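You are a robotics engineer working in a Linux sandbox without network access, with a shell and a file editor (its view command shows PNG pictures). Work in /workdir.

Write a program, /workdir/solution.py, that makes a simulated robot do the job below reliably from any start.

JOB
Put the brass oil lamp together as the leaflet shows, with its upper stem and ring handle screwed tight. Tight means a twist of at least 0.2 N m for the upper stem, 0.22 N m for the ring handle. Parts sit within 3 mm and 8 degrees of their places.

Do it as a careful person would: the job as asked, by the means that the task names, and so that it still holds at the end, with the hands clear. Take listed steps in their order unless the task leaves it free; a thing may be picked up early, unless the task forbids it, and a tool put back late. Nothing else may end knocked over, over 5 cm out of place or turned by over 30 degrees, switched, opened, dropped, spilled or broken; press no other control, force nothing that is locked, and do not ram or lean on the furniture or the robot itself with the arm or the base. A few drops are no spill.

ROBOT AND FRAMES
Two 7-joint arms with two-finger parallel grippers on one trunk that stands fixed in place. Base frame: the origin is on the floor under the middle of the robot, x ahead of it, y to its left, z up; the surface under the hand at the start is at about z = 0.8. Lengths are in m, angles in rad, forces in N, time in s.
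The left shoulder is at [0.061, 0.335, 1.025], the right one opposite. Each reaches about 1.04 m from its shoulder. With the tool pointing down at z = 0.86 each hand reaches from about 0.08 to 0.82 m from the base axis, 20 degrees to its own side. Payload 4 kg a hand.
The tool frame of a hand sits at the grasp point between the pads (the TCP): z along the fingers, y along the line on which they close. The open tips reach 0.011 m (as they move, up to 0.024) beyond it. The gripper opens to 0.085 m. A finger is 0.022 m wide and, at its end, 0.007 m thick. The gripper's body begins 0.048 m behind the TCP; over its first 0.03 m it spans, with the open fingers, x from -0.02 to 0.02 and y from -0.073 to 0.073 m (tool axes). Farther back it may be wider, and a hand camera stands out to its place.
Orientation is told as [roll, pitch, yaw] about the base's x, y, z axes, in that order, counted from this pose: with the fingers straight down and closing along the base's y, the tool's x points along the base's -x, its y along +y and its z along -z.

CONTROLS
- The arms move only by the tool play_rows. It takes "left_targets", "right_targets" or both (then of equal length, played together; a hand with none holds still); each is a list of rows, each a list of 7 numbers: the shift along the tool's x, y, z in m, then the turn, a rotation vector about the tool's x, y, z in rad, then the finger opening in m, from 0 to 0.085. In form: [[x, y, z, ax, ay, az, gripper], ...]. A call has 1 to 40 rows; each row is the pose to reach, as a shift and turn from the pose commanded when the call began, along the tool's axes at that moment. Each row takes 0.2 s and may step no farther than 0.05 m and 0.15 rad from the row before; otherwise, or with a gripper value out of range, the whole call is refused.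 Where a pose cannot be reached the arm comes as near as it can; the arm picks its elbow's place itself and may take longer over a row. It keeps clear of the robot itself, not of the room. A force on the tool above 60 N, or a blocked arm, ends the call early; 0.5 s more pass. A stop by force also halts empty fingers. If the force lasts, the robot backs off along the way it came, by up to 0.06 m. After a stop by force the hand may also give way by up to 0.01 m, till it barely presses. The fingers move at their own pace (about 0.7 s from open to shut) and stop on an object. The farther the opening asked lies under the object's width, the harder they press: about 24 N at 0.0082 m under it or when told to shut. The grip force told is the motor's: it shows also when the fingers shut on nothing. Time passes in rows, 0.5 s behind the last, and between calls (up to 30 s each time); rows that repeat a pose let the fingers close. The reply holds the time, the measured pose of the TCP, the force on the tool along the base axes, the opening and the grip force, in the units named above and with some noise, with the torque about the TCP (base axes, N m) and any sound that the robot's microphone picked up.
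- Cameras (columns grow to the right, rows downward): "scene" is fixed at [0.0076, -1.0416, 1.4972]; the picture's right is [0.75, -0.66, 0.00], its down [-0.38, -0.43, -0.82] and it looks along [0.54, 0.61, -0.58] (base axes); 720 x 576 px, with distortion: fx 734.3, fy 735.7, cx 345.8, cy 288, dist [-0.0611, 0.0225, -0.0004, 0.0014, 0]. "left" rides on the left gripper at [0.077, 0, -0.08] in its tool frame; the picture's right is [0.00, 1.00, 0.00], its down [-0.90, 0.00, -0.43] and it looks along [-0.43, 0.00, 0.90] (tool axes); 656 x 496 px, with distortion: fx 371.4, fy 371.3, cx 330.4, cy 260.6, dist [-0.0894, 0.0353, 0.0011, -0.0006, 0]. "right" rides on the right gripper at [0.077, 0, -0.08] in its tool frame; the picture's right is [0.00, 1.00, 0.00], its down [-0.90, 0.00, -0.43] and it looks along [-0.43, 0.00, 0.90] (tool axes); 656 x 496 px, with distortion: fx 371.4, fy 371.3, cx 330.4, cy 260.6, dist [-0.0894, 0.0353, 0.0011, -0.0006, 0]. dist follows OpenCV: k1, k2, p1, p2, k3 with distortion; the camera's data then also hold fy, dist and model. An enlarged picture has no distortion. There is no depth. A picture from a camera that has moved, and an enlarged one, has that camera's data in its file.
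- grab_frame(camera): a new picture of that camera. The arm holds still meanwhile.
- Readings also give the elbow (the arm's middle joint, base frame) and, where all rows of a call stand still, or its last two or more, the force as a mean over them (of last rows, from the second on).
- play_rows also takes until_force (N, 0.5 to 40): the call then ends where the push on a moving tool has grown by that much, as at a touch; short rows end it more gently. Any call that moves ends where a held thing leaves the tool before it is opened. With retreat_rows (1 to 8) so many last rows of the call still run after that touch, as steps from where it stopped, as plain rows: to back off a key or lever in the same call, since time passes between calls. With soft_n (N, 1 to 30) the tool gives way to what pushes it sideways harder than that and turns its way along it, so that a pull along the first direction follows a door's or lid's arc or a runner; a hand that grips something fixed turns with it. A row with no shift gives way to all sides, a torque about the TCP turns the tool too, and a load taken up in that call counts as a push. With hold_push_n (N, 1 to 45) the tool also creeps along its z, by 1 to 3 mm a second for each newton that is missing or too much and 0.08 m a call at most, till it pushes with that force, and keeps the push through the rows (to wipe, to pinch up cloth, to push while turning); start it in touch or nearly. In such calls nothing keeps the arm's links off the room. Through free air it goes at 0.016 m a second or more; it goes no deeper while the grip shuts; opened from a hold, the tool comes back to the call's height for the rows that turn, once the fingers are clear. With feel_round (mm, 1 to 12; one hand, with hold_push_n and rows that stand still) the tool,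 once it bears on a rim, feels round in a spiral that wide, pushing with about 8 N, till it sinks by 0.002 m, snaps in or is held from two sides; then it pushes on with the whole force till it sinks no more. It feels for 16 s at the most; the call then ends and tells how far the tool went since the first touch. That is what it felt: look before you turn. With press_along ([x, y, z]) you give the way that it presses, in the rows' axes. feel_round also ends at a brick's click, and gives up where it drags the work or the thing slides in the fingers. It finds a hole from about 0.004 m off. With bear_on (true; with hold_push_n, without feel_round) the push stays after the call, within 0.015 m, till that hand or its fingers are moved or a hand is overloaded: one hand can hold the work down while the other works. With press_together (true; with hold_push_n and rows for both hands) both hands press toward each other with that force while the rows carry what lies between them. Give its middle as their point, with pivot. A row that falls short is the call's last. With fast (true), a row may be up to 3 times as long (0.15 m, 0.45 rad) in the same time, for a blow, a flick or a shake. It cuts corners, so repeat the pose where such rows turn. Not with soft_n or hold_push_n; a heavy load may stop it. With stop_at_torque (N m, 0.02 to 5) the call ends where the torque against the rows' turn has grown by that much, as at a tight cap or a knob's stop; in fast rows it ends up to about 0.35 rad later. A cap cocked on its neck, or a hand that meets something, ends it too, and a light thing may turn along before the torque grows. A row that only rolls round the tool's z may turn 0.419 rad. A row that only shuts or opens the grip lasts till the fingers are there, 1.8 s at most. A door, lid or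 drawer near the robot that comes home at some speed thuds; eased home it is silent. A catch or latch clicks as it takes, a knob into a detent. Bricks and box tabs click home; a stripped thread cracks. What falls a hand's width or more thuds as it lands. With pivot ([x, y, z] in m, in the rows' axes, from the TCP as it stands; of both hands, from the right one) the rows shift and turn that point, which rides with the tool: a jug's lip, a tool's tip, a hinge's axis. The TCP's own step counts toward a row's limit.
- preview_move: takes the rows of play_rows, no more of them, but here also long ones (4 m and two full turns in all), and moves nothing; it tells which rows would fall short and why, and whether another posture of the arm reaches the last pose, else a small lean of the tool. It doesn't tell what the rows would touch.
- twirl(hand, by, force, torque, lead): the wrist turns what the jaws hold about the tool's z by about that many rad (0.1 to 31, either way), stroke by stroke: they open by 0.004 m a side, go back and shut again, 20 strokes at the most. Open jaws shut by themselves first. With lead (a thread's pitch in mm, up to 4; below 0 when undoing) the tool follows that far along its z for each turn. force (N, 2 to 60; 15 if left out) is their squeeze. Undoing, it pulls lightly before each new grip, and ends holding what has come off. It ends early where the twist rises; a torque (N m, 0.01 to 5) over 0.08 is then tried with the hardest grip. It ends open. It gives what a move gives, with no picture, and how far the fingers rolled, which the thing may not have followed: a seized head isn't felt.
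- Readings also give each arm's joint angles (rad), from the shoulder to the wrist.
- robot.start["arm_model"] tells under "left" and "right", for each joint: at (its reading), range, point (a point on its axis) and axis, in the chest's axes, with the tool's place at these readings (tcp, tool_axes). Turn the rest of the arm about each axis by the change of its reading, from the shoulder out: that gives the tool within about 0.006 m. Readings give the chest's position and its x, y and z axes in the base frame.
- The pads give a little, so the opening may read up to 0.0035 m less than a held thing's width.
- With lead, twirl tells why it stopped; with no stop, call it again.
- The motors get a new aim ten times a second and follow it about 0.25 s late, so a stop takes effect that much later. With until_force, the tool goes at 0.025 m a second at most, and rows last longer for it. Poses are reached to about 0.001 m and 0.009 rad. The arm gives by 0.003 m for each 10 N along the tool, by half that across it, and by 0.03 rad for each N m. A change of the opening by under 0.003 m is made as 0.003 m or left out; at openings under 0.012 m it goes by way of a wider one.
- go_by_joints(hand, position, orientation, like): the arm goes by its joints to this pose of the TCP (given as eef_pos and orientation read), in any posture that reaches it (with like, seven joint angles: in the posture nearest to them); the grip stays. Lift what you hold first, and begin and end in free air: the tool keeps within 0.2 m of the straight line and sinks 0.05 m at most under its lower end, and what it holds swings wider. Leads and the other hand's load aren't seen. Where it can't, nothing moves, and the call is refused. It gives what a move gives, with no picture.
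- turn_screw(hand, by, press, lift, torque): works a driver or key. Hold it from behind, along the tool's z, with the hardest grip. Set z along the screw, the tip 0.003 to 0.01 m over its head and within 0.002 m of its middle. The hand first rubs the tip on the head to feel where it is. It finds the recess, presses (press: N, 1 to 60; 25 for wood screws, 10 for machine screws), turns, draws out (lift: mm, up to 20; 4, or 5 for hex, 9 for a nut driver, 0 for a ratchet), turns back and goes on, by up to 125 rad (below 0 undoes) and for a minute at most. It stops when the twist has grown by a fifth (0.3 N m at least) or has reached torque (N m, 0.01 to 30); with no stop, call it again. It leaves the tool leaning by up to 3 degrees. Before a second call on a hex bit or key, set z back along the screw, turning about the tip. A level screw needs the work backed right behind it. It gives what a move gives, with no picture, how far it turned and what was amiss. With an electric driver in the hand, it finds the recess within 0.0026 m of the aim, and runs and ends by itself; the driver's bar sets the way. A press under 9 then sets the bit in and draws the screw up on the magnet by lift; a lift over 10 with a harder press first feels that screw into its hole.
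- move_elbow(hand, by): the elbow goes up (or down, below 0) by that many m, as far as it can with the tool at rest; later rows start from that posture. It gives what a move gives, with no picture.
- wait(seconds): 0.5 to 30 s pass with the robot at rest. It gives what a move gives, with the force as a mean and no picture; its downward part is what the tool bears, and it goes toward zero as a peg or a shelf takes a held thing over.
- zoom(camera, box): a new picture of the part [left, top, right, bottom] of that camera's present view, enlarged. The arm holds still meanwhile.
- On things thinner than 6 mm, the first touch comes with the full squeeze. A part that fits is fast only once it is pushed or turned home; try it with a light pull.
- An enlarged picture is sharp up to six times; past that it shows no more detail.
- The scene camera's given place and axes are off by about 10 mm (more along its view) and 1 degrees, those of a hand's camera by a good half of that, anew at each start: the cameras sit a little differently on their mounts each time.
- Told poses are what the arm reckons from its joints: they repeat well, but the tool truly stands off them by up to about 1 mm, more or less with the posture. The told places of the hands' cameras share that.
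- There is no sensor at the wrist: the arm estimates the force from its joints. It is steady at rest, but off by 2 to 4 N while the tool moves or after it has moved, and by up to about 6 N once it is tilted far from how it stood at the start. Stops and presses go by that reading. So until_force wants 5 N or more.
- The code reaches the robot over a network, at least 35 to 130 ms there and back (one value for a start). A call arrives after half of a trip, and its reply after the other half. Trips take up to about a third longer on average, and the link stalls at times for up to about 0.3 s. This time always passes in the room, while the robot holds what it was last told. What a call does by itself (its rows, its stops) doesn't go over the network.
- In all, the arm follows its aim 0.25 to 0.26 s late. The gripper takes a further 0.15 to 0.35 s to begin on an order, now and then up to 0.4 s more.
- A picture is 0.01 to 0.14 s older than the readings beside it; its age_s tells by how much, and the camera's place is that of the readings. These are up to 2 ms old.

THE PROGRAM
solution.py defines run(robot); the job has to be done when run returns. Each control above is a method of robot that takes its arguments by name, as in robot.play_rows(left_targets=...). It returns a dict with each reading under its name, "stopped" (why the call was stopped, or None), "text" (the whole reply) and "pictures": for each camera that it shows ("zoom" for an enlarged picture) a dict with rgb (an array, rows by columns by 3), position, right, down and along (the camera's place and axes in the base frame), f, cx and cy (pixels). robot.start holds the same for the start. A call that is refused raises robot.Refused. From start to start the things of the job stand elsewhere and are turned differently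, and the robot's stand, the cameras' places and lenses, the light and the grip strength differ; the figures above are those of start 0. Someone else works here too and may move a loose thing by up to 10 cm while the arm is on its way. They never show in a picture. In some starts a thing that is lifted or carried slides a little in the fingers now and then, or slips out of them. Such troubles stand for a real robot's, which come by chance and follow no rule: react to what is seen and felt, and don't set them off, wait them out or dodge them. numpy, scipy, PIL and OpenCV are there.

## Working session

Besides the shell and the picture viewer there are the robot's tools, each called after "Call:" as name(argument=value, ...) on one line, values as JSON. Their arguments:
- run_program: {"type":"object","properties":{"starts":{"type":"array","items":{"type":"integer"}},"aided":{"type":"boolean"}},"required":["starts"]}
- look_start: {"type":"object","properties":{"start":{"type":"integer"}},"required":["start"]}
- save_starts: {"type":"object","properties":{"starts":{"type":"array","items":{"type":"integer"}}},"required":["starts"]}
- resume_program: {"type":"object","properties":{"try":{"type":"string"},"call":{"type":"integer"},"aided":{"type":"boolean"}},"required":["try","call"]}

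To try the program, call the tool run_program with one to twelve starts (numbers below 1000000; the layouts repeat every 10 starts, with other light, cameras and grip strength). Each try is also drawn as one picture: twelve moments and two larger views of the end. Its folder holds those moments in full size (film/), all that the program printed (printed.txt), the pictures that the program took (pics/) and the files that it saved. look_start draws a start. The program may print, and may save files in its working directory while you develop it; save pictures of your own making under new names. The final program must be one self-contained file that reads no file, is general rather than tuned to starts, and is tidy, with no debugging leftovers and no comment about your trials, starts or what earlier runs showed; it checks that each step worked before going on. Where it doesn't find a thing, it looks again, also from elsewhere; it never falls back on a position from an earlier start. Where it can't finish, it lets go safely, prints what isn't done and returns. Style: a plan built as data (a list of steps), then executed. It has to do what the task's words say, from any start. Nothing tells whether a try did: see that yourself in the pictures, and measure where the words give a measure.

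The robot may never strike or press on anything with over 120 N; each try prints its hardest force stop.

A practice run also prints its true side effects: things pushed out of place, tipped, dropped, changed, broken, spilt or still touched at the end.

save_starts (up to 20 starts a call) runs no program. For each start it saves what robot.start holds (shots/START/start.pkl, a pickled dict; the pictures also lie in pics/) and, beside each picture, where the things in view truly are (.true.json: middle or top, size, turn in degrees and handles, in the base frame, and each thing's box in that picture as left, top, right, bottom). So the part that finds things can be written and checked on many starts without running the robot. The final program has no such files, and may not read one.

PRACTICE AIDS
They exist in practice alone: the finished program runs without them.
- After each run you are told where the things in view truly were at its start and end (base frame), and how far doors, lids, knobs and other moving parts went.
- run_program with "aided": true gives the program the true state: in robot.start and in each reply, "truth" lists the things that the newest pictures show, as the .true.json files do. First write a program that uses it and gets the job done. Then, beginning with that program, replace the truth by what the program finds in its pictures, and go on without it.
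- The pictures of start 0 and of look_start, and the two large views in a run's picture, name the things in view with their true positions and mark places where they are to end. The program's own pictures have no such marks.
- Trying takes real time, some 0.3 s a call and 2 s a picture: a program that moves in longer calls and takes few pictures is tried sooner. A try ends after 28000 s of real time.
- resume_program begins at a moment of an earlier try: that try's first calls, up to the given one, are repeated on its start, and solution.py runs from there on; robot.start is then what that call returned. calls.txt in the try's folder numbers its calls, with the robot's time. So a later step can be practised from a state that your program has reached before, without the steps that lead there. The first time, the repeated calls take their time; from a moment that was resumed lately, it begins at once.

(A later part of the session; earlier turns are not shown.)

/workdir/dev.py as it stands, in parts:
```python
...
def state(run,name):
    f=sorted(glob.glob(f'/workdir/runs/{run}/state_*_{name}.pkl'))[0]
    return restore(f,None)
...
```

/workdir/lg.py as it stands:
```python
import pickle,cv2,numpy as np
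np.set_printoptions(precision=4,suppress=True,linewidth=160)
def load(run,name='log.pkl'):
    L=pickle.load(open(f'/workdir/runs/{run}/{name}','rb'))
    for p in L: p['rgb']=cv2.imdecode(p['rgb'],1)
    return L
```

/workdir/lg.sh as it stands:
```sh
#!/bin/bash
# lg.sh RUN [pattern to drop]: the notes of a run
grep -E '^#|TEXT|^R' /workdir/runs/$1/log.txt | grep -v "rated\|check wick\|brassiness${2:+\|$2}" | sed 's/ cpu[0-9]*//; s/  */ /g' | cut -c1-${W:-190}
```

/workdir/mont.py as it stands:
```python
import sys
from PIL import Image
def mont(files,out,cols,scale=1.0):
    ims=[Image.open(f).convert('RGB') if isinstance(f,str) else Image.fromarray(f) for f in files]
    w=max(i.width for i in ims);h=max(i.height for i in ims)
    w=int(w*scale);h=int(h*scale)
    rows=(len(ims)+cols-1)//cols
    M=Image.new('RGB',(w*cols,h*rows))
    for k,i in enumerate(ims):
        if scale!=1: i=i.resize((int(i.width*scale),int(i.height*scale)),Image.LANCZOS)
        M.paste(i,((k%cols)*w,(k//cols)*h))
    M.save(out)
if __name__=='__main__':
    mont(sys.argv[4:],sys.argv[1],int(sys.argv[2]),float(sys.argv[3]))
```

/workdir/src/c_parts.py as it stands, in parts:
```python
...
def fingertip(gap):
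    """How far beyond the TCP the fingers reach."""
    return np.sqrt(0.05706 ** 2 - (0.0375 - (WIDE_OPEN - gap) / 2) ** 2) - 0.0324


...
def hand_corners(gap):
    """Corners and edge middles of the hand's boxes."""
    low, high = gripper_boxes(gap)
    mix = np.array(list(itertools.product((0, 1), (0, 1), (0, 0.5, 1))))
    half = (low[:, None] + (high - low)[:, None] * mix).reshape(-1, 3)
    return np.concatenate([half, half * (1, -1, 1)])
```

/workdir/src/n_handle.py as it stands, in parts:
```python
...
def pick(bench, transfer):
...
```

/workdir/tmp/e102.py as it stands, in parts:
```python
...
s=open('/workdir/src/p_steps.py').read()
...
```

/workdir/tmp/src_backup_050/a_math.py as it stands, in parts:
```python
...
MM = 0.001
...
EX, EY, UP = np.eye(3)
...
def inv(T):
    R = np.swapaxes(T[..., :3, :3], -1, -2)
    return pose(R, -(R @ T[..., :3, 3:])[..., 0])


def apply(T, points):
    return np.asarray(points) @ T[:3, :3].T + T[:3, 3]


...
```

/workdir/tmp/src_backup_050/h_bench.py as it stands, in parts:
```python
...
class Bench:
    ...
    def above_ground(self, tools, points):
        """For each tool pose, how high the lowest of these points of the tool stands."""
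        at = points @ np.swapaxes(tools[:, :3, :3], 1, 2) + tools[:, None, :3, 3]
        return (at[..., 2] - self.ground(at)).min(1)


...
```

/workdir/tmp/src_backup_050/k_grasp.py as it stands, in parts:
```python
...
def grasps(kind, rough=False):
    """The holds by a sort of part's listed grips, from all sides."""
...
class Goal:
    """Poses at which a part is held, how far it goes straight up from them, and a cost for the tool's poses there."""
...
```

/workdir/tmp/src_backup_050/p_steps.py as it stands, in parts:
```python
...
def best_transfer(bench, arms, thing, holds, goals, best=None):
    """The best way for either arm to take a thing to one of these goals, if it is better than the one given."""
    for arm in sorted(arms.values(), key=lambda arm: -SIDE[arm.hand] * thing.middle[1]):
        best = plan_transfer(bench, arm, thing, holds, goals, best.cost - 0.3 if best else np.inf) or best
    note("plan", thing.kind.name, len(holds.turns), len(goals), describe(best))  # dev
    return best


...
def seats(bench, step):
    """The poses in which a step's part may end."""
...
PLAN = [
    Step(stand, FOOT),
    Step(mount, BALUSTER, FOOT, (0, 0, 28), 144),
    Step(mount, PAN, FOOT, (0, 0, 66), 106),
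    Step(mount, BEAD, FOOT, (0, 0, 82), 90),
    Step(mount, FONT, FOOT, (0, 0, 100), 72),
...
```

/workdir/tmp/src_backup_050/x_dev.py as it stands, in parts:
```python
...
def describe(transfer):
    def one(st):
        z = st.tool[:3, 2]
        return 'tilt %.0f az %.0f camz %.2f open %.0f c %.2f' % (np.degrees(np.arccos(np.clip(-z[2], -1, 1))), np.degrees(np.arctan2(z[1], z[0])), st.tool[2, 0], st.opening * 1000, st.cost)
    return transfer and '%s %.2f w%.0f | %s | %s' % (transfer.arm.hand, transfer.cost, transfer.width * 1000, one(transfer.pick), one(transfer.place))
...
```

View /workdir/tmp/o.png

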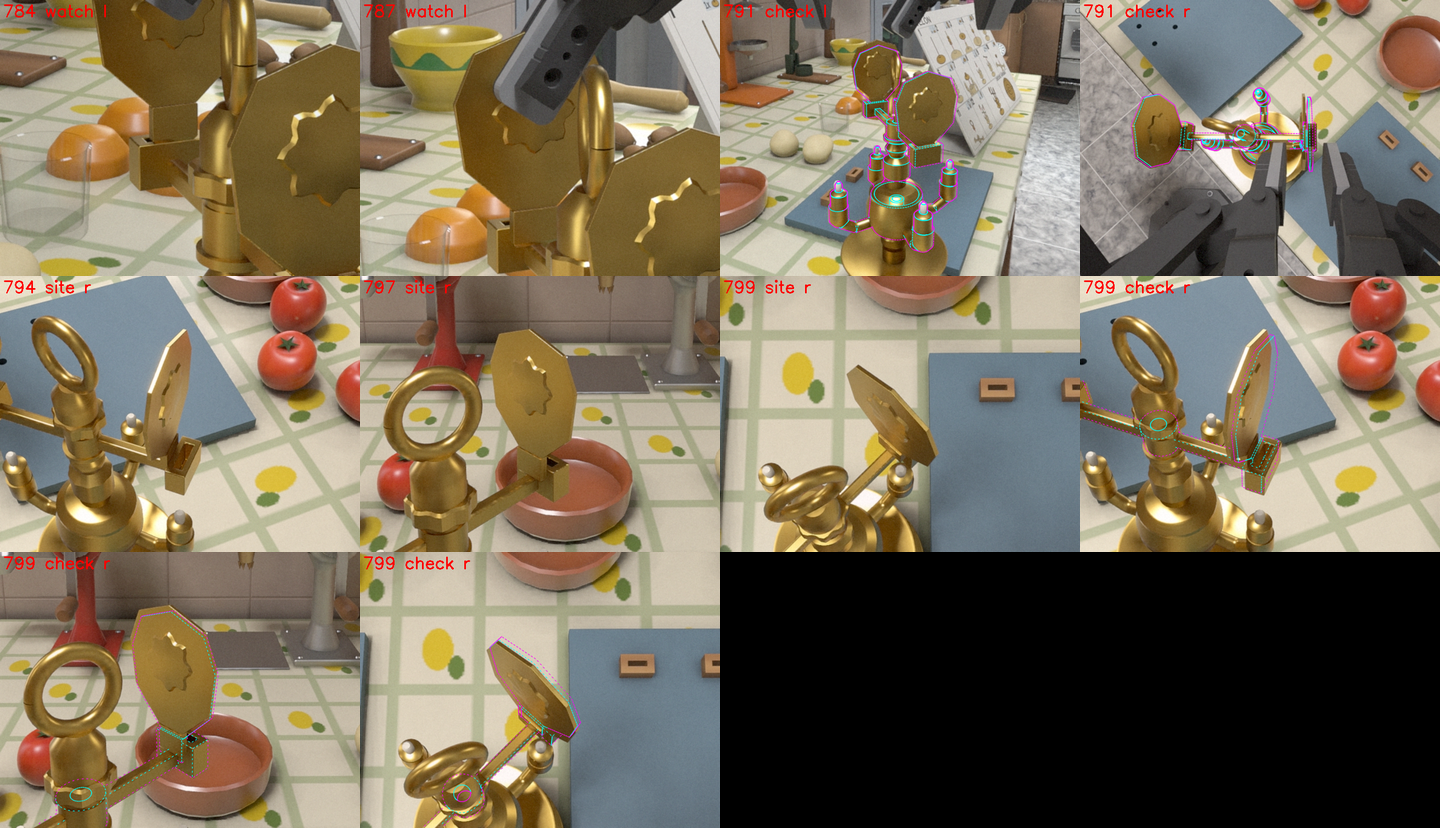

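```bash
cd /workdir && cat src/e_fit.py; grep -h "sight lamp shade\|entry\|felt\|slide" runs/050_start8*/log.txt runs/049_start7*/log.txt | awk '/sight lamp shade/{p=1; s=$0; next} p&&/entry/{e=$0; if($5=="False"){print s" | "e; p=0}; next} p&&/felt/{print s" | "e" | "$0; p=0}' | sed 's/# [0-9]* cpu[0-9]* //g; s/  */ /g; s/sight lamp shade//' | cut -c1-200; O=1 python3 -m tmp.v 050_start82 sight,watch 754 785 4 0.62
```

```text
# ---------------------------------------------------------------- fitting shapes to pictures

def first_hit(view, uv, bodies):
    """The depth at which the rays through these pixels first meet a (shape, pose) of the list."""
    depth = np.full(len(uv), np.inf)
    if not len(uv):
        return depth
    rays, low, high = view.rays(uv), uv.min(0), uv.max(0)
    for shape, T in bodies:
        C = inv(view.T) @ T
        x = apply(C, shape.middle)
        if x[2] > 2 * shape.radius:
            centre, reach = (view.K @ x)[:2] / x[2], 1.6 * view.K[0, 0] * shape.radius / (x[2] - shape.radius)
            if (centre + reach < low).any() or (centre - reach > high).any():
                continue
        normals = shape.normals @ C[:3, :3].T
        offset = (normals * apply(C, shape.faces[:, 0])).sum(1)
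        faces = apply(C, shape.faces[offset < 0].reshape(-1, 3)).reshape(-1, 4, 3)
        normals, offset = normals[offset < 0], offset[offset < 0]
        walls = np.cross(faces, np.roll(faces, -1, 1)).astype(np.float32)
        flat = rays.astype(np.float32)
        within = flat @ walls[:, 0].T <= 0
        for k in (1, 2, 3):
            within &= flat @ walls[:, k].T <= 0
        ray, face = np.nonzero(within)
        np.minimum.at(depth, ray, offset[face] / np.minimum((rays[ray] * normals[face]).sum(1), -1e-9))
    return depth


def visible_edges(view, shape, T, others, most=260):
    """Points on the outline and sharp edges of a shape that a view shows.

    Gives their places, outward directions in the picture, the lengths they stand for and
    whether each lies on the outline against the background.
    """
    sight = unit(shape.edge_at - apply(inv(T), view.eye))
    facing = (shape.edge_normals * sight[:, None]).sum(2)
    contour = facing[:, 0] * facing[:, 1] < 0
    k = np.nonzero(contour | (shape.edge_sharp & (facing.max(1) < 0)))[0]
    k = k[view.inside(view.project(apply(T, shape.edge_at[k]))[0], 4)]
    share = max(1.0, len(k) / (2 * most))
    k = k[(np.arange(int(len(k) / share)) * share).astype(int)]
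    at = apply(T, shape.edge_at[k])
    across = np.cross(shape.edge_along[k], sight[k])
    length = shape.edge_length[k] * np.linalg.norm(across, axis=1) * share
    across = unit(across) * np.where((across * shape.edge_normals[k].sum(1)).sum(1) < 0, -1, 1)[:, None]
    uv, depth = view.project(at)
    tangent = unit(view.project(at + MM * shape.edge_along[k] @ T[:3, :3].T)[0] - uv)
    normal = tangent[:, ::-1] * (1, -1)
    normal *= np.where((normal * (view.project(at + MM * across @ T[:3, :3].T)[0] - uv)).sum(1) < 0, -1, 1)[:, None]
    pixel = (view.K[0, 0] / depth)[:, None]
    own = first_hit(view, uv + normal * pixel * 0.15 * MM, [(shape, T)])
    keep = own > depth - 0.8 * MM
    outline = contour[k] & np.isinf(own)
    if others and keep.any():
        beside = np.concatenate([(uv + normal * pixel * side * MM)[keep] for side in (-0.7, 0.7)])
        keep[keep] = first_hit(view, beside, others).reshape(2, -1).min(0) > depth[keep] - 1 * MM
    return at[keep], normal[keep], length[keep], outline[keep]


def find_edges(view, at, normal, outline, reach):
    """How far along its normal (m) the picture shows each edge point, and how clearly."""
    uv, depth = view.project(at)
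    pixel = view.K[0, 0] / depth
    step = np.maximum(reach * pixel / 12, 0.5)
    index = np.arange(-16, 17)
    line = uv[:, None] + normal[:, None] * (step[:, None] * index)[..., None]
    aside = (normal[:, ::-1] * (1, -1) * np.clip(0.3 * MM * pixel, 0.7, 2.5)[:, None])[:, None]
    profile = sum(cv2.remap(view.layers, (line + side * aside).astype(np.float32), None, cv2.INTER_LINEAR,
                            borderMode=cv2.BORDER_REPLICATE) for side in (-1, 0, 1)) / 3
    wide = (step < 0.8)[:, None, None]
    slope = np.where(wide, profile[:, 6:-2] - profile[:, 2:-6], profile[:, 5:-3] - profile[:, 3:-5])
    contrast = np.sqrt((slope[..., :3] ** 2) @ np.float32([1, 3, 3]))
    total = np.cumsum(profile[..., 3], 1) - profile[..., 3] / 2
    drop = (2 * total[:, 4:-4] - total[:, :-8] - total[:, 8:]) / 4
    strength = contrast / (contrast + 0.35) * np.where(outline[:, None], 0.45 + 0.9 * np.maximum(drop, -0.3), 0.6)
    offset = index[4:-4] * (step / pixel)[:, None]
    best = (strength * np.exp(-0.5 * (offset / reach) ** 2))[:, 1:-1].argmax(1) + 1
    rows = np.arange(len(at))
    for _ in range(2):
        best = np.clip(best + contrast[rows[:, None], best[:, None] + (-1, 0, 1)].argmax(1) - 1, 1, 23)
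    a, b, c = (contrast[rows, best + d] for d in (-1, 0, 1))
    fine = np.clip((a - c) / np.minimum(2 * (a - 2 * b + c), -1e-6), -0.5, 0.5)
    return offset[rows, best] + fine * step / pixel, strength[rows, best]


@dataclass
class Guess:
    """Where a shape is thought to be, and how far that may be off along and about the axes of a frame.

    swell: by how much the true outline may be fuller or leaner than the shape's.
    A fit moves it, and notes for each view how long its visible edges are and how much of them the picture bears out.
    """
    shape: Shape
    T: np.ndarray
    slack: tuple
    frame: np.ndarray = None
    swell: float = 0.0
    shown: np.ndarray = None
    borne: np.ndarray = None

    @property
    def support(self):
        return self.borne.sum() / max(self.shown.sum(), 1e-9)

    @property
    def clear(self):
        """Whether the pictures together, or one of them alone, bear the guess out."""
        return (self.borne.sum() > 0.4 * self.shown.sum() + 2 * MM) or (self.borne > 0.45 * self.shown + 5 * MM).any()


def fit(guesses, views, others=(), reaches=(4, 2.5, 1.5, 0.8), drifts=0.0, together=0.0):
    """Moves the guesses till their edges lie on those in the views; gives each view's drift, then their slide as one.

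    drifts tells how far each camera may be off, together how far that slide may be; a guess with a frame keeps out of it.
    """
    frames = [pose(p=apply(guess.T, guess.shape.middle)) if guess.frame is None else guess.frame for guess in guesses]
    starts = [guess.T for guess in guesses]
    drifts = np.r_[np.repeat(np.broadcast_to(drifts, len(views)), 3), together, together, 0]
    prior = np.maximum(np.r_[np.ravel([(*guess.slack, guess.swell) for guess in guesses]), drifts], 1e-6) ** -2
    state = np.zeros(len(prior))
    own, offsets = state[:7 * len(guesses)].reshape(-1, 7), state[7 * len(guesses):].reshape(-1, 3)
    for reach in reaches:
        found = [np.empty((0, 5 + len(state)))]
        for (n, guess), (k, view) in itertools.product(enumerate(guesses), enumerate(views)):
            about = [*others, *((other.shape, other.T) for other in guesses if other is not guess)]
            about = [(shape, shifted(T, offsets[k])) for shape, T in about] + fingers_in(view)
            at, normal, length, outline = visible_edges(view, guess.shape, shifted(guess.T, offsets[k]), about)
            if len(at) >= 3:
                uv, depth = view.project(at)
                push = np.c_[normal, -(normal * view.rays(uv)[:, :2]).sum(1)] @ view.T[:3, :3].T
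                local, J = push @ frames[n][:3, :3], np.zeros((len(at), len(state)))
                J[:, 7 * n:7 * n + 7] = np.c_[local, np.cross(apply(inv(frames[n]), at) - own[n, :3], local), outline]
                J[:, own.size + 3 * k:own.size + 3 * k + 3], J[:, -3:] = push, push * (guess.frame is None)
                found.append(np.c_[(*find_edges(view, at, normal, outline, reach * MM), length * np.where(outline, 1.0, 0.6),
                                    depth / view.K[0, 0], np.full(len(at), n * len(views) + k), J)])
        (gap, strength, length, size, pair), J = np.concatenate(found)[:, :5].T, np.concatenate(found)[:, 5:]
        sharp, move = np.maximum(0.15 * MM, 0.45 * size), np.zeros(len(state))
        for tolerance in (0.6, 0.4, 0.25, 0.2, 0.2):
            scale = np.maximum(sharp, tolerance * reach * MM)
            w = np.maximum(strength, 0) * length / (3 * MM) / (scale ** 2 + (gap - J @ move) ** 2) ** 2 * scale ** 2
            move = np.linalg.solve(J.T @ (J * w[:, None]) + np.diag(prior), J.T @ (w * gap) - prior * state)
        offsets += move[own.size:].reshape(-1, 3)
        close = np.exp(-0.5 * ((gap - J @ move) / (2 * sharp)) ** 2) * ramp(strength, 0.05, 0.25)
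        shown, borne = (np.bincount(pair.astype(int), length * share, len(guesses) * len(views)).reshape(len(guesses), -1)
                        for share in (1.0, close))
        for n, (guess, step) in enumerate(zip(guesses, move[:own.size].reshape(-1, 7))):
            own[n, :6] = np.r_[own[n, :3] + step[:3], rotvec(rot(step[3:6]) @ rot(own[n, 3:6]))]
            change = frames[n] @ pose(rot(own[n, 3:6]), own[n, :3]) @ inv(frames[n])
            guess.T = shifted(change @ starts[n], offsets[-1] * (guess.frame is None))
            guess.shown, guess.borne = shown[n], borne[n]
    return offsets
 [0.82 0.87] [1. 0.2 0.29] [-0.08 0.2 0.07] lamp [0.67 0.85] [276. 381.] [0.51 0.71 0.16] 0.09 | entry False [-0.17 -0.4 -7.98]
 [0.8 0.9] [-0.57 -0.26 -0.2 ] [-0.23 0.11 0.03] lamp [0.7 0.84] [356. 206.] [0.18 1.18 0.3 ] 0.28 | entry False [ 0.21 -0.09 -8.11]
 [0.89 0.87] [-1.21 -0.34 -0.92] [ 0.1 -0.04 -0.26] lamp [0.8 0.68] [332. 308.] [-0.43 -0.55 -0.15] -0.10 | entry False [-0.11 -0.48 -8.21]
 [0.75 0.91] [ 0.12 -0.34 0.45] [-0.08 -0.19 -0.17] lamp [0.65 0.69] [278. 261.] [-0.09 0.5 -0.1 ] 0.22 | entry False [ 0.24 -0.08 -8.24]
 [0.71 0.75] [-0.99 -0.62 0.27] [ 0.03 -0.22 -0.33] lamp [0.44 0.68] [254. 346.] [-1.07 0.03 0.16] -1.24 | entry True [-0.41 0.01 -1.37] | felt -13.10
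 [0.79 0.76] [ 1.02 -0.33 0.1 ] [-0.4 0.05 -0.21] lamp [0.45 0.51] [258. 118.] [-1.08 -0.01 -0.34] 0.69 | entry True [-0.37 0.14 0.47] | felt -6.20
 [0.79 0.87] [-0.61 -0.43 -0.11] [-0.16 0.22 0.02] lamp [0.68 0.84] [297. 363.] [0.29 0.31 0.28] -0.28 | entry False [ 0.51 -0.16 -8.16]
 [0.76 0.9 ] [-1.39 -0.18 0.47] [-0.22 -0.09 -0.22] lamp [0.67 0.84] [329. 194.] [-0.2 -0.44 -0.49] 0.21 | entry False [-0.34 -0.51 -7.9 ]
 [0.83 0.88] [ 0.3 -0.19 0.45] [-0.02 0.34 0.02] lamp [0.67 0.84] [351. 202.] [ 0.51 0.46 -0.05] -0.15 | entry False [-0.24 -0.21 -7.03]
 [0.91 0.84] [-0.6 -0.08 1.11] [-0.38 -0.44 -0.14] lamp [0.62 0.83] [257. 325.] [-0.4 0.14 0.32] -0.11 | entry False [ 0.23 -0.79 -7.76]
 [0.83 0.78] [-0.05 0.07 0.25] [-0.17 -0.35 -0.14] lamp [0.51 0.82] [306. 347.] [ 0.1 0.05 -0.01] 0.08 | entry True [ 0.01 -0.17 -0.14] | felt -12.70
 [0.67 0.74] [-0.11 -0.65 -0.46] [-0.1 0. -0.12] lamp [0.68 0.75] [318. 285.] [ 0.16 0.35 -0.67] 0.14 | entry False [ 0.1 -0.03 -7.55]
 [0.91 0.86] [-0.08 -0.12 0.04] [-0.07 0.02 0.01] lamp [0.66 0.82] [255. 281.] [-0.03 0.07 0.13] 0.06 | entry False [-0.36 -0.99 -7.44]
 [0.88 0.8 ] [ 0.56 -0.32 0.41] [ 0.14 -0.07 0.18] lamp [0.62 0.85] [251. 204.] [-0.09 0.7 -0.17] -0.14 | entry False [-0.51 0.7 -7. ]
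 [0.78 0.79] [-0.08 0.04 -0.1 ] [-0.36 0.36 0.51] lamp [0.61 0.7 ] [305. 230.] [ 0.32 -0.22 -0.2 ] 0.64 | entry False [-0.07 0.01 -8.14]
 [0.71 0.81] [ 0.26 -0.69 -0.51] [-0.67 -0.25 -0.55] lamp [0.72 nan] [364. 0.] [-0.76 0.22 0.2 ] 0.12 | entry False [-0.32 -0.41 -7.78]
 [0.8 0.88] [-0.55 -0.09 -0.12] [ 0.02 0.37 -0.1 ] lamp [0.56 0.84] [287. 281.] [-0.05 -0.02 0.24] -0.04 | entry True [ 0.09 -0.29 -0.65] | felt -12.80
 [0.78 0.78] [0.01 0.12 0.15] [-0.12 -0.23 -0.13] lamp [0.64 0.74] [367. 235.] [ 0.5 0.47 -0.37] 0.10 | entry False [-0.52 -0.05 -8.57]
 [0.84 0.77] [ 0.43 -0.22 -0.5 ] [-0.41 -0.2 0.19] lamp [0.65 0.66] [284. 342.] [ 0.41 0.08 -0.34] -0.14 | entry False [ 0.42 -0.07 -7.33]
 [0.77 0.83] [-0.86 -0.08 0.17] [ 0.09 -0.06 0.14] lamp [0.68 0.63] [389. 137.] [0.25 0.07 0.03] 0.32 | entry False [-0.47 0.07 -7.46]
 [0.85 0.82] [-0.99 -0.12 -1.03] [-0.35 -0.3 -0.25] lamp [0.64 0.79] [263. 327.] [ 0.1 -0.05 -0.05] -0.22 | entry False [ 0.12 -0.3 -7.45]
 [0.82 0.93] [-1.09 -0.48 0.04] [-0.02 -0.16 -0.21] lamp [0.75 0.82] [298. 217.] [ 0.07 -0.05 -0.73] 0.04 | entry False [-0.07 -0.54 -8.08]
 [0.8 0.65] [-2.39 -0.22 -0.08] [0.07 0.42 0.03] lamp [0.61 0.65] [290. 260.] [-1.12 1.52 0.02] 0.12 | entry True [ 0.14 -0.16 1.02] | felt -13.10
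 [0.84 0.71] [-0.03 0.2 -0.24] [ 0.09 -0.2 -0.05] lamp [0.74 0.71] [301. 139.] [-0.01 0. -0.04] 0.05 | entry False [ 0.16 -0.65 -7.9 ]
 [0.77 0.82] [-0.49 -0.27 -0.27] [-0.35 -0.25 0.12] lamp [0.69 0.76] [428. 174.] [ 0.02 -0.15 -0.21] 0.09 | entry False [ 0.24 0.19 -7.71]
 [0.69 0.79] [-1.37 -0.42 0.65] [-0.56 0.08 -0.71] lamp [0.67 0.76] [224. 321.] [-0.49 0.19 0.27] -0.11 | entry True [-0.51 0.43 -0.05] | felt -13.10
 [0.7 0.89] [-0.04 -0.38 -0.46] [-0.42 -0.29 -0.29] lamp [0.59 0.75] [261. 381.] [ 0.46 0.77 -0.04] -0.34 | entry False [ 0.06 -0.01 -7.86]
 [0.71 0.93] [-0.78 -0.28 -0.81] [-0.12 -0.21 -0.37] lamp [0.62 0.71] [240. 247.] [-0.3 0.08 -0.5 ] -0.00 | entry False [ 0.18 0.19 -7.49]
 [0.74 0.8 ] [ 0.05 -0.01 0.46] [-0.33 -0.7 -0.36] lamp [0.63 0.81] [344. 351.] [ 0.37 -0.19 -0.17] -0.12 | entry False [ 0.35 -0.52 -8.14]
 [0.86 0.84] [-0.27 -0.01 0.15] [-0.12 0.41 0.11] lamp [0.58 0.84] [274. 186.] [ 0.01 0.06 -0.13] 0.06 | entry False [ 0.44 0.03 -7.95]
 [0.89 0.85] [-1.42 -0.44 0.28] [-0.2 -0.4 -0.19] lamp [0.62 0.82] [282. 289.] [-0.29 -0.32 0.04] -0.24 | entry False [ 0.14 -0.77 -8.03]
 [0.83 0.75] [ 0.34 -0.75 -0.78] [-0.16 0.57 0.37] lamp [0.74 0.83] [382. 235.] [-0.41 0.08 -0.16] 0.16 | entry False [ 0.09 -0.09 -7.4 ]
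 [0.69 0.88] [-0.76 -0.44 -0.8 ] [-0.26 -1.04 -0.27] lamp [0.69 0.81] [260. 264.] [-0. -0.03 -0.08] -0.31 | entry True [-0.19 -1.08 -1.66] | felt -11.20
 [0.88 0.82] [-0.07 -0.42 -0.57] [-0.34 0.03 0.4 ] lamp [0.48 0.83] [273. 202.] [ 0.16 -0.23 -0.25] 0.07 | entry False [-0.06 0.24 -7.46]
 [0.86 0.85] [-0.63 -0.05 -0.45] [-0.42 -0.65 -0.34] lamp [0.67 0.79] [245. 348.] [-0.14 -0.19 0.23] -0.26 | entry True [ 0.15 0.21 -0.84] | felt -12.20
 [0.87 0.92] [ 0.67 -0.17 -0.48] [ 0.05 -0.1 -0.47] lamp [0.69 0.81] [357. 199.] [ 0.22 0.34 -0.69] 0.09 | entry False [-0.13 0.25 -7.64]
```

View /workdir/tmp/o.png

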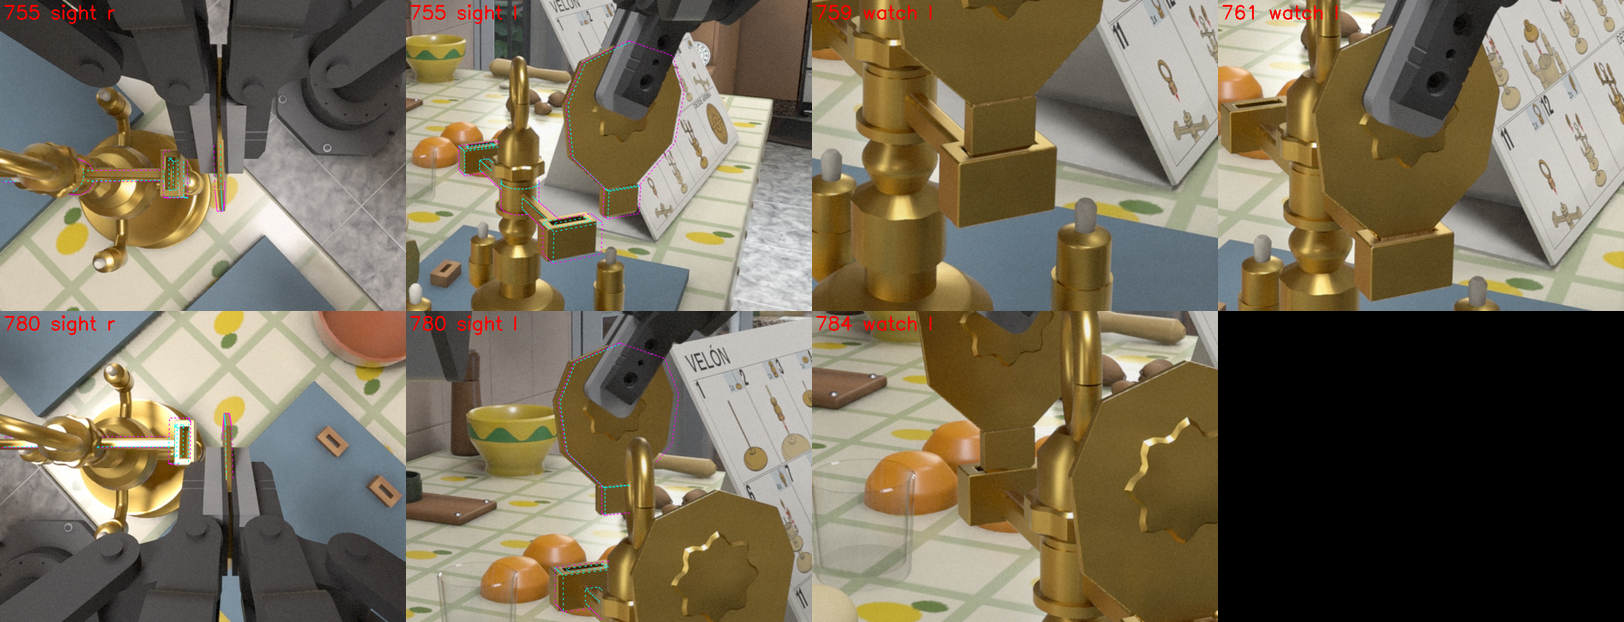

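```bash
cd /workdir && cat > tmp/t71.py <<'E'
from dev import *
import dev
from tmp.sim import ready
run,name,kind=sys.argv[1:4]
b,arms=state(run,name)
step=[s for s in PLAN if s.kind and kind in s.kind.name and s.action is mount][0]
t=[t for t in b.things if t.kind is step.kind and not t.host][0]
print(t.T,b.table)
tr=best_transfer(b,arms,t,grasps(t.kind),[Goal(seats(b,step),(step.depth+14)*MM,poor_sight)])
print(describe(tr)); print((tr.hold*1).round(4)); print(tr.pick.tool.round(4))
print('clear',b.above_ground(tr.pick.tool[None],hand_corners(tr.width)))
for w,c,lo,hi in t.kind.grips:
    x,y,z=apply(inv(tr.hold),np.outer(np.linspace(lo,hi,5)*MM,UP)).T
    print(w,c,(x/MM).round(1),((fingertip(w*MM)-z)/MM).round(1))
E
ls runs/050_start86/state*; python3 -m tmp.t71 050_start86 s13 ring; ./lg.sh 050_start86 | grep -n "plan ring"; O=1 python3 -m tmp.v 050_start86 close 715 830 3 0.7
```

```text
runs/050_start86/state_0150_survey.pkl
runs/050_start86/state_0166_s0.pkl
runs/050_start86/state_0191_s1.pkl
runs/050_start86/state_0215_s2.pkl
runs/050_start86/state_0239_s3.pkl
runs/050_start86/state_0263_s4.pkl
runs/050_start86/state_0287_s5.pkl
runs/050_start86/state_0310_s6.pkl
runs/050_start86/state_0334_s7.pkl
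runs/050_start86/state_0359_s8.pkl
runs/050_start86/state_0386_s9.pkl
runs/050_start86/state_0397_trouble.pkl
runs/050_start86/state_0484_s10.pkl
runs/050_start86/state_0562_s11.pkl
runs/050_start86/state_0591_s12.pkl
runs/050_start86/state_0603_trouble.pkl
runs/050_start86/state_0715_s13.pkl
runs/050_start86/state_0725_trouble.pkl
runs/050_start86/state_0789_trouble.pkl
runs/050_start86/state_0895_s14.pkl
runs/050_start86/state_0967_s15.pkl
runs/050_start86/state_0999_s16.pkl
runs/050_start86/state_1016_trouble.pkl
runs/050_start86/state_1030_s17.pkl
runs/050_start86/state_1036_s18.pkl
[[-0.0659 -0.2    -0.9776  0.7201]
 [-0.9978  0.0086  0.0655 -0.2786]
 [-0.0046  0.9798 -0.2002  0.8291]
 [ 0.      0.      0.      1.    ]] 0.8003058189041456
right 4.39 w22 | tilt 12 az -2 camz -0.20 open 40 c 1.38 | tilt 90 az 60 camz 1.00 open 40 c 0.88
[[-0.      1.     -0.      0.    ]
 [ 0.      0.      1.     -0.0223]
 [ 1.      0.     -0.      0.0085]
 [ 0.      0.      0.      1.    ]]
[[-0.9776  0.0659  0.2     0.7073]
 [ 0.0655  0.9978 -0.0086 -0.2778]
 [-0.2002  0.0046 -0.9798  0.8493]
 [ 0.      0.      0.      1.    ]]
clear [0.0097]
22 90 [-5.5 -3.5 -1.5  0.5  2.5] [2. 2. 2. 2. 2.]
22 0 [-6.5 -4.5 -2.5 -0.5  1.5] [2. 2. 2. 2. 2.]
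6.4 90 [37.5 39.2 41.  42.8 44.5] [2.3 2.3 2.3 2.3 2.3]
200:# 715 plan ring handle 2 1 right 4.39 w22 | tilt 12 az -2 camz -0.20 open 40 c 1.38 | tilt 90 az 60 camz 1.00 open 40 c 0.88
207:# 780 plan ring handle 2 1 right 3.39 w22 | tilt 7 az -29 camz 0.11 open 40 c 0.38 | tilt 95 az 75 camz -1.00 open 40 c 1.68
213:# 846 plan ring handle 2 1 None
214:# 846 plan ring handle 2 4 None
215:# 846 plan ring handle 1 4 right 9.23 w22 | tilt 9 az -87 camz 0.04 open 40 c 0.75 | tilt 11 az 11 camz 0.03 open 40 c 5.61
219:# 870 plan ring handle 2 1 right 3.53 w22 | tilt 41 az 90 camz 0.66 open 40 c 0.37 | tilt 60 az 30 camz -0.87 open 40 c 1.79
```

View /workdir/tmp/o.png

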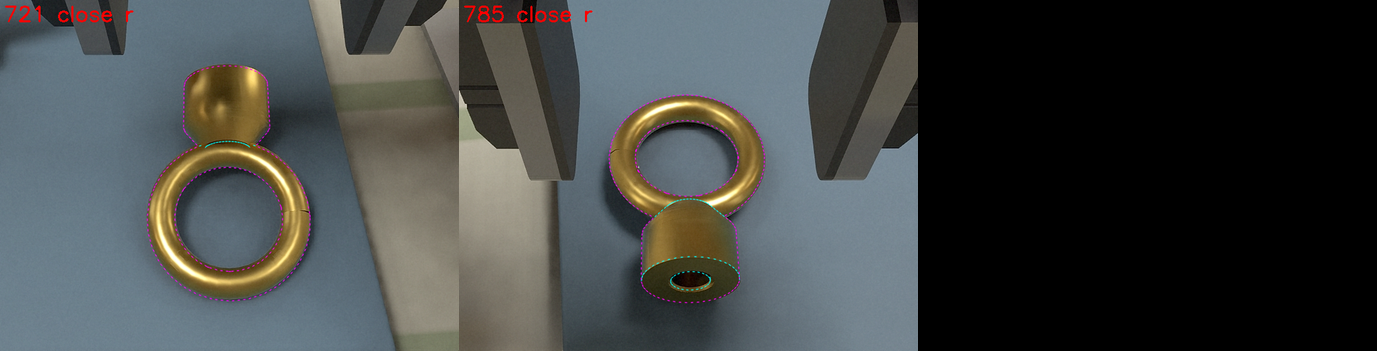

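```bash
cd /workdir && wc -l src/*.py && cat src/k_grasp.py
```

```text
    93 src/a_math.py
    78 src/b_shapes.py
   184 src/c_parts.py
    62 src/d_view.py
   153 src/e_fit.py
    97 src/f_chain.py
   149 src/g_arm.py
   225 src/h_bench.py
   230 src/i_survey.py
   232 src/j_find.py
   242 src/k_grasp.py
    78 src/l_moves.py
   145 src/m_look.py
   421 src/n_handle.py
    61 src/o_place.py
   226 src/p_steps.py
    66 src/q_run.py
    92 src/x_dev.py
  2834 total


# ---------------------------------------------------------------- ways to hold a part

PAD_HALF, PAD_LENGTH, PAD_CORNER = 10.8 * MM, 37 * MM, 5.25 * MM


def on_pad(x, z):
    """How far inside the pad's outline a place lies, with z counted from the fingertip."""
    side, end = np.abs(x) - PAD_HALF + PAD_CORNER, z + PAD_CORNER
    out = np.hypot(np.maximum(side, 0), np.maximum(end, 0)) + np.minimum(np.maximum(side, end), 0)
    return np.minimum(PAD_CORNER - out, PAD_LENGTH + z)


@dataclass
class Holds:
    """Tool poses in a part's frame with the widths held and how poor each is; any of turns may be applied to them."""
    poses: np.ndarray
    widths: np.ndarray
    costs: np.ndarray
    turns: np.ndarray

    def __getitem__(self, some):
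        return Holds(self.poses[some], self.widths[some], self.costs[some], self.turns)

    def fitting(self, kind):
        """Those with which nothing but the pads comes near the part, the best first."""
        fits, openings = np.zeros(len(self.poses), bool), np.ceil(self.widths / MM) * MM + 3 * MM
        for opening in np.unique(openings):
            fits[openings == opening] = hand_room(self.poses[openings == opening], opening, kind.shape.cloud(2.5 * MM), 2 * MM) > 1 * MM
        return self[fits][np.argsort(self.costs[fits])]


def look_alikes(kind, steps=24):
    """The turns of a sort of part that make no difference to a grip."""
    count = kind.turns or steps
    turns = spin(np.arange(count) * 2 * np.pi / count)
    return np.r_[turns, turns @ pose(np.diag([1.0, -1.0, -1.0]), UP * kind.height)] if kind.flips else turns


def as_resting(thing):
    """The look-alike of a thing's pose that comes nearest to one of its sort's resting rotations."""
    poses = thing.T @ look_alikes(thing.kind, 360)
    return poses[(poses[:, 2, :3] @ np.array(resting(thing.kind))[:, 2].T).max(1).argmax()]


@functools.cache
def grasps(kind, rough=False):
    """The holds by a sort of part's listed grips, from all sides."""
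    rows, offsets = [], MM * np.array(list(itertools.product((-8, -5, -2.5, 0, 2.5, 5, 8), (2, 3.5, 5.5, 8, 13))))
    for (width, closing, low, high), pitch in itertools.product([*kind.grips, *kind.rough_grips * rough], range(-120, 181, 5)):
        tip, spots = fingertip(width * MM), np.outer(np.linspace(low, high, 5) * MM, UP)
        middle = pose(rot(UP * (closing - 90) * DEG) @ TOOL_DOWN @ rot(pitch * DEG * EY), spots[2])
        for across, depth in offsets[pitch % 2::2]:
            G = middle @ pose(p=(across, 0, depth - tip))
            x, _, z = apply(inv(G), spots).T
            touch = ramp(on_pad(x, z - tip), 0, 4.5 * MM).mean()
            if touch > 0.35:
                cost = 2.5 * (1 - touch) + 10 * abs(across) + 0.25 * min(abs(pitch - 44) * DEG, 1.5)
                rows.append((G, width * MM, cost))
    return Holds(*map(np.array, zip(*rows)), look_alikes(kind)).fitting(kind)


def pinches(thing, batches, count=1000):
    """Holds from above for a thing as it lies, wherever the two pads meet it squarely; good enough to shift it."""
    chance, T, shape = np.random.default_rng(0), as_resting(thing), thing.kind.shape
    points, found = shape.cloud(max(1.5 * MM, shape.radius / 20)).astype(np.float32), []
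    for _ in range(batches):
        yaw, tilt, across, depth = chance.uniform((0, -50 * DEG, -9 * MM, 2 * MM), (2 * np.pi, 70 * DEG, 9 * MM, 12 * MM), (count, 4)).T
        lean = rot(np.outer(chance.normal(0, 7 * DEG, count), EX))
        tips = inv(T) @ tool_pose(apply(T, chance.choice(points, count)), yaw, tilt) @ pose(lean, np.c_[across, 0 * yaw, depth])
        x, y, z = np.moveaxis((points - tips[:, None, :3, 3].astype(np.float32)) @ tips[:, :3, :3].astype(np.float32), 2, 0)
        margin = on_pad(x, z)
        ends, margins, centres = [], [], []
        for side in (y, -y):
            ends.append(np.where(margin > 0, side, -1).max(1))
            touched = (margin > 0) & (side > ends[-1][:, None] - 0.3 * MM)
            margins.append(np.where(touched, margin, 0).max(1))
            centres.append(np.c_[(x * touched).sum(1), (z * touched).sum(1)] / np.maximum(touched.sum(1), 1)[:, None])
        widths, margins = sum(ends), np.minimum(*margins)
        skew = np.linalg.norm(centres[0] - centres[1], axis=1) / np.maximum(widths, 5 * MM)
        good = (margins > 2 * MM) & (skew < 0.25) & (widths > 3.5 * MM) & (widths < WIDE_OPEN - 6 * MM)
        shift = np.c_[0 * yaw, (ends[0] - ends[1]) / 2, -fingertip(np.clip(widths, 0, WIDE_OPEN))]
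        found.append([part[good] for part in (tips @ pose(p=shift), widths, 1.5 + 4 * skew + 2 * ramp(margins, 6 * MM, 2 * MM))])
    return Holds(*map(np.concatenate, zip(*found)), np.eye(4)[None]).fitting(thing.kind)


# ---------------------------------------------------------------- choosing how to take a part and put it down

BACK_OFF = np.array([8, 18, 30, 45]) * MM
OVER_GROUND, BESIDE_THINGS = 0.8 * MM, 1.5 * MM


@dataclass
class Goal:
    """Poses at which a part is held, how far it goes straight up from them, and a cost for the tool's poses there."""
    poses: np.ndarray
    rise: float
    cost: callable = lambda tools: 0.0


@dataclass
class Stance:
    """How the hand stands at a part: it comes or goes open by way of back, and laden by way of above."""
    cost: float
    tool: np.ndarray
    part: np.ndarray
    opening: float
    back: np.ndarray
    above: np.ndarray
    q_back: np.ndarray
    q_above: np.ndarray


class Stances:
    """All the ways in which one arm can hold a part at a goal."""

    def __init__(self, bench, arm, thing, goal, holds, widths):
        self.bench, self.arm, self.kind, poses = bench, arm, thing.kind, goal.poses
        self.poses, self.rise, self.widths = poses, goal.rise, widths
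        self.tools = poses @ holds[:, None]
        middles = (poses @ pose(p=thing.kind.shape.middle))[:, :3, 3]
        lowest = np.array([(tools[:, 2, :3] @ self.corners(n).T).min(1) + tools[:, 2, 3] for n, tools in enumerate(self.tools)])
        free = lowest > bench.ground(middles, -0.015) + OVER_GROUND
        _, first, group = np.unique(np.c_[holds[:, :3, :3].reshape(-1, 9), widths].round(3) + 0.0, True, True, axis=0)
        reach = np.full((len(first), len(poses)), np.inf)
        np.minimum.at(reach, group.ravel(), np.where(free, 0, np.inf))
        for some in np.array_split(np.argwhere(reach == 0), 1 + reach.size // 2000):
            reach[tuple(some.T)] = self.reaches(self.tools[first[some[:, 0]], some[:, 1]])[1].min(1) if len(some) else 0
        self.rough = np.where(free, reach[group.ravel()] + goal.cost(self.tools), np.inf)
        self.bound = self.rough.min(1)
        points = np.concatenate([bench.cloud([thing]), Space.of_arm(arm.other, arm.other.rest, Space.MARGIN)])
        away = cKDTree(middles).query(points)[0]
        self.points = np.r_[points[away < 0.08], thin_out(points[(away >= 0.08) & (away < 0.45)], 8 * MM)]
        self.tree = cKDTree(self.points)
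        self.found = {}

    def corners(self, n):
        return hand_corners(round(self.widths[n] + 2 * MM, 3))

    def reaches(self, tools):
        """Postures for tool poses with their costs; those that the arm has failed to get to cost more."""
        q, low = self.arm.chain.postures(tools)
        high = self.arm.chain.postures(shifted(tools, UP * self.rise))[1]
        shunned = sum(2 * ramp(effort(q, other), 1.0, 0.3) for other in self.arm.shunned)
        across = 3 * ramp(SIDE[self.arm.hand] * tools[:, 1:2, 3], -0.15, -0.35)
        return q, (low + high) / 2 + 0.08 * effort(q, self.arm.q) + across + shunned

    def best(self, n):
        """The best stance with the n-th hold, or None."""
        if n not in self.found:
            self.found[n] = self.search(n)
        return self.found[n]

    def search(self, n):
        options = np.argsort(self.rough[n])[:min(40, np.isfinite(self.rough[n]).sum())]
        clear = self.bench.above_ground(self.tools[n, options], self.corners(n))
        options, clear = options[clear > OVER_GROUND], clear[clear > OVER_GROUND]
        room = hand_room(self.tools[n, options], self.widths[n] + 6 * MM, self.points, 10 * MM)
        costs = np.where(room > BESIDE_THINGS, self.rough[n, options] + ramp(clear, 3.5 * MM, OVER_GROUND) ** 2, np.inf)
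        bounds, best = costs + self.cramped(room), None
        for k in np.argsort(bounds)[:4]:
            if bounds[k] < (best.cost if best else np.inf):
                stance = self.checked(n, options[k], costs[k])
                best = stance if stance and (not best or stance.cost < best.cost) else best
        return best

    @staticmethod
    def cramped(room):
        return ramp(room, 10 * MM, BESIDE_THINGS) ** 2

    def follow(self, q, tools):
        """The postures along these tool poses if they are easy and free, else None."""
        chain = self.arm.chain
        path = chain.follow(q, tools)
        if path is None or np.isinf(chain.strain(path)).any():
            return None
        return path if self.tree.query(chain.spine(path), distance_upper_bound=0.08)[0].min() > 0.07 else None

    def checked(self, n, k, base_cost):
        tool, width = self.tools[n, k], self.widths[n]
        above = shifted(tool, np.outer(np.linspace(0, self.rise, 2 + int(self.rise / 0.015)), UP))
        laden = hand_room(above, width, self.points, 10 * MM).min()
        (q,), (costs,) = self.reaches(tool[None])
        paths = (self.follow(start, above[[0, len(above) // 2, -1]]) for start in q[np.argsort(costs)[:min(3, np.isfinite(costs).sum())]])
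        rising = next((path for path in paths if path is not None), None) if laden > BESIDE_THINGS else None
        if rising is None:
            return None
        own, best = apply(self.poses[k], self.kind.shape.cloud(3 * MM)), None
        ways = [(-tool[:3, 2], 0.0), (UP, 0.1)]
        ways += [(tool[:3, 0], 0.5), (-tool[:3, 0], 0.5)] if self.rise == 0 else []
        for spare, (way, extra) in itertools.product((18 * MM, 11 * MM, 6 * MM), ways):
            cost = base_cost + extra + 0.7 * ramp(spare, 18 * MM, 6 * MM) ** 2
            if best and cost + self.cramped(laden) >= best.cost:
                continue
            opening, back = min(width + spare, WIDE_OPEN), shifted(tool, np.outer(np.r_[0, BACK_OFF], way))
            room = min(hand_room(back, opening, self.points, 10 * MM).min(), hand_room(back[1:], opening, own, 3 * MM).min() * 4,
                       self.bench.above_ground(back, hand_corners(opening)).min() * 10, laden)
            cost += self.cramped(room)
            leaving = self.follow(rising[0], back[-1:]) if room > BESIDE_THINGS and not (best and cost >= best.cost) else None
            if leaving is not None:
                best = Stance(cost, tool, self.poses[k], opening, back[-1], above[-1], leaving[-1], rising[-1])
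        return best


@dataclass
class Transfer:
    cost: float
    arm: Arm
    thing: Thing
    hold: np.ndarray
    width: float
    pick: Stance
    place: Stance


def plan_transfer(bench, arm, thing, holds, goals, beat=np.inf):
    """The best way for one arm to take a thing by one of these holds to one of these goals, or None."""
    T = as_resting(thing)
    lever = np.cross(T[2, :3], thing.kind.shape.cloud(3 * MM).mean(0) - (holds.poses @ pose(p=0.012 * UP))[:, :3, 3])
    costs = holds.costs + np.linalg.norm(lever, axis=1) / 0.05 * (abs(T[2, 2]) < 0.8 or len(holds.turns) == 1)
    tried = sum((holds.poses[:, :3, :3] * hold[:3, :3]).sum((1, 2)) > 1 + 2 * np.cos(30 * DEG)
                for kind, hand, hold in bench.tried if kind is thing.kind and hand == arm.hand)
    costs = costs + 0.6 * tried ** 3
    picks, best = Stances(bench, arm, thing, Goal(T @ holds.turns, 0.035), holds.poses, holds.widths), None
    for goal in goals:
        some = [n for n in np.nonzero(costs + picks.bound < beat)[0] if picks.found.get(n, True)]
        if not some:
            break
        places = Stances(bench, arm, thing, goal, holds.poses[some], holds.widths[some])
        bound = (costs + picks.bound)[some] + places.bound
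        for m in np.argsort(bound):
            if bound[m] >= beat:
                break
            n = some[m]
            pick = picks.best(n)
            place = pick and costs[n] + pick.cost + places.bound[m] < beat and places.best(m)
            cost = costs[n] + pick.cost + place.cost + 0.15 * max(effort(pick.q_above, place.q_above) - 1.5, 0) if place else np.inf
            if cost < beat:
                best = Transfer(cost, arm, thing, holds.poses[n], holds.widths[n], pick, place)
                beat = 0.9 * best.cost - 0.1
    return best
```

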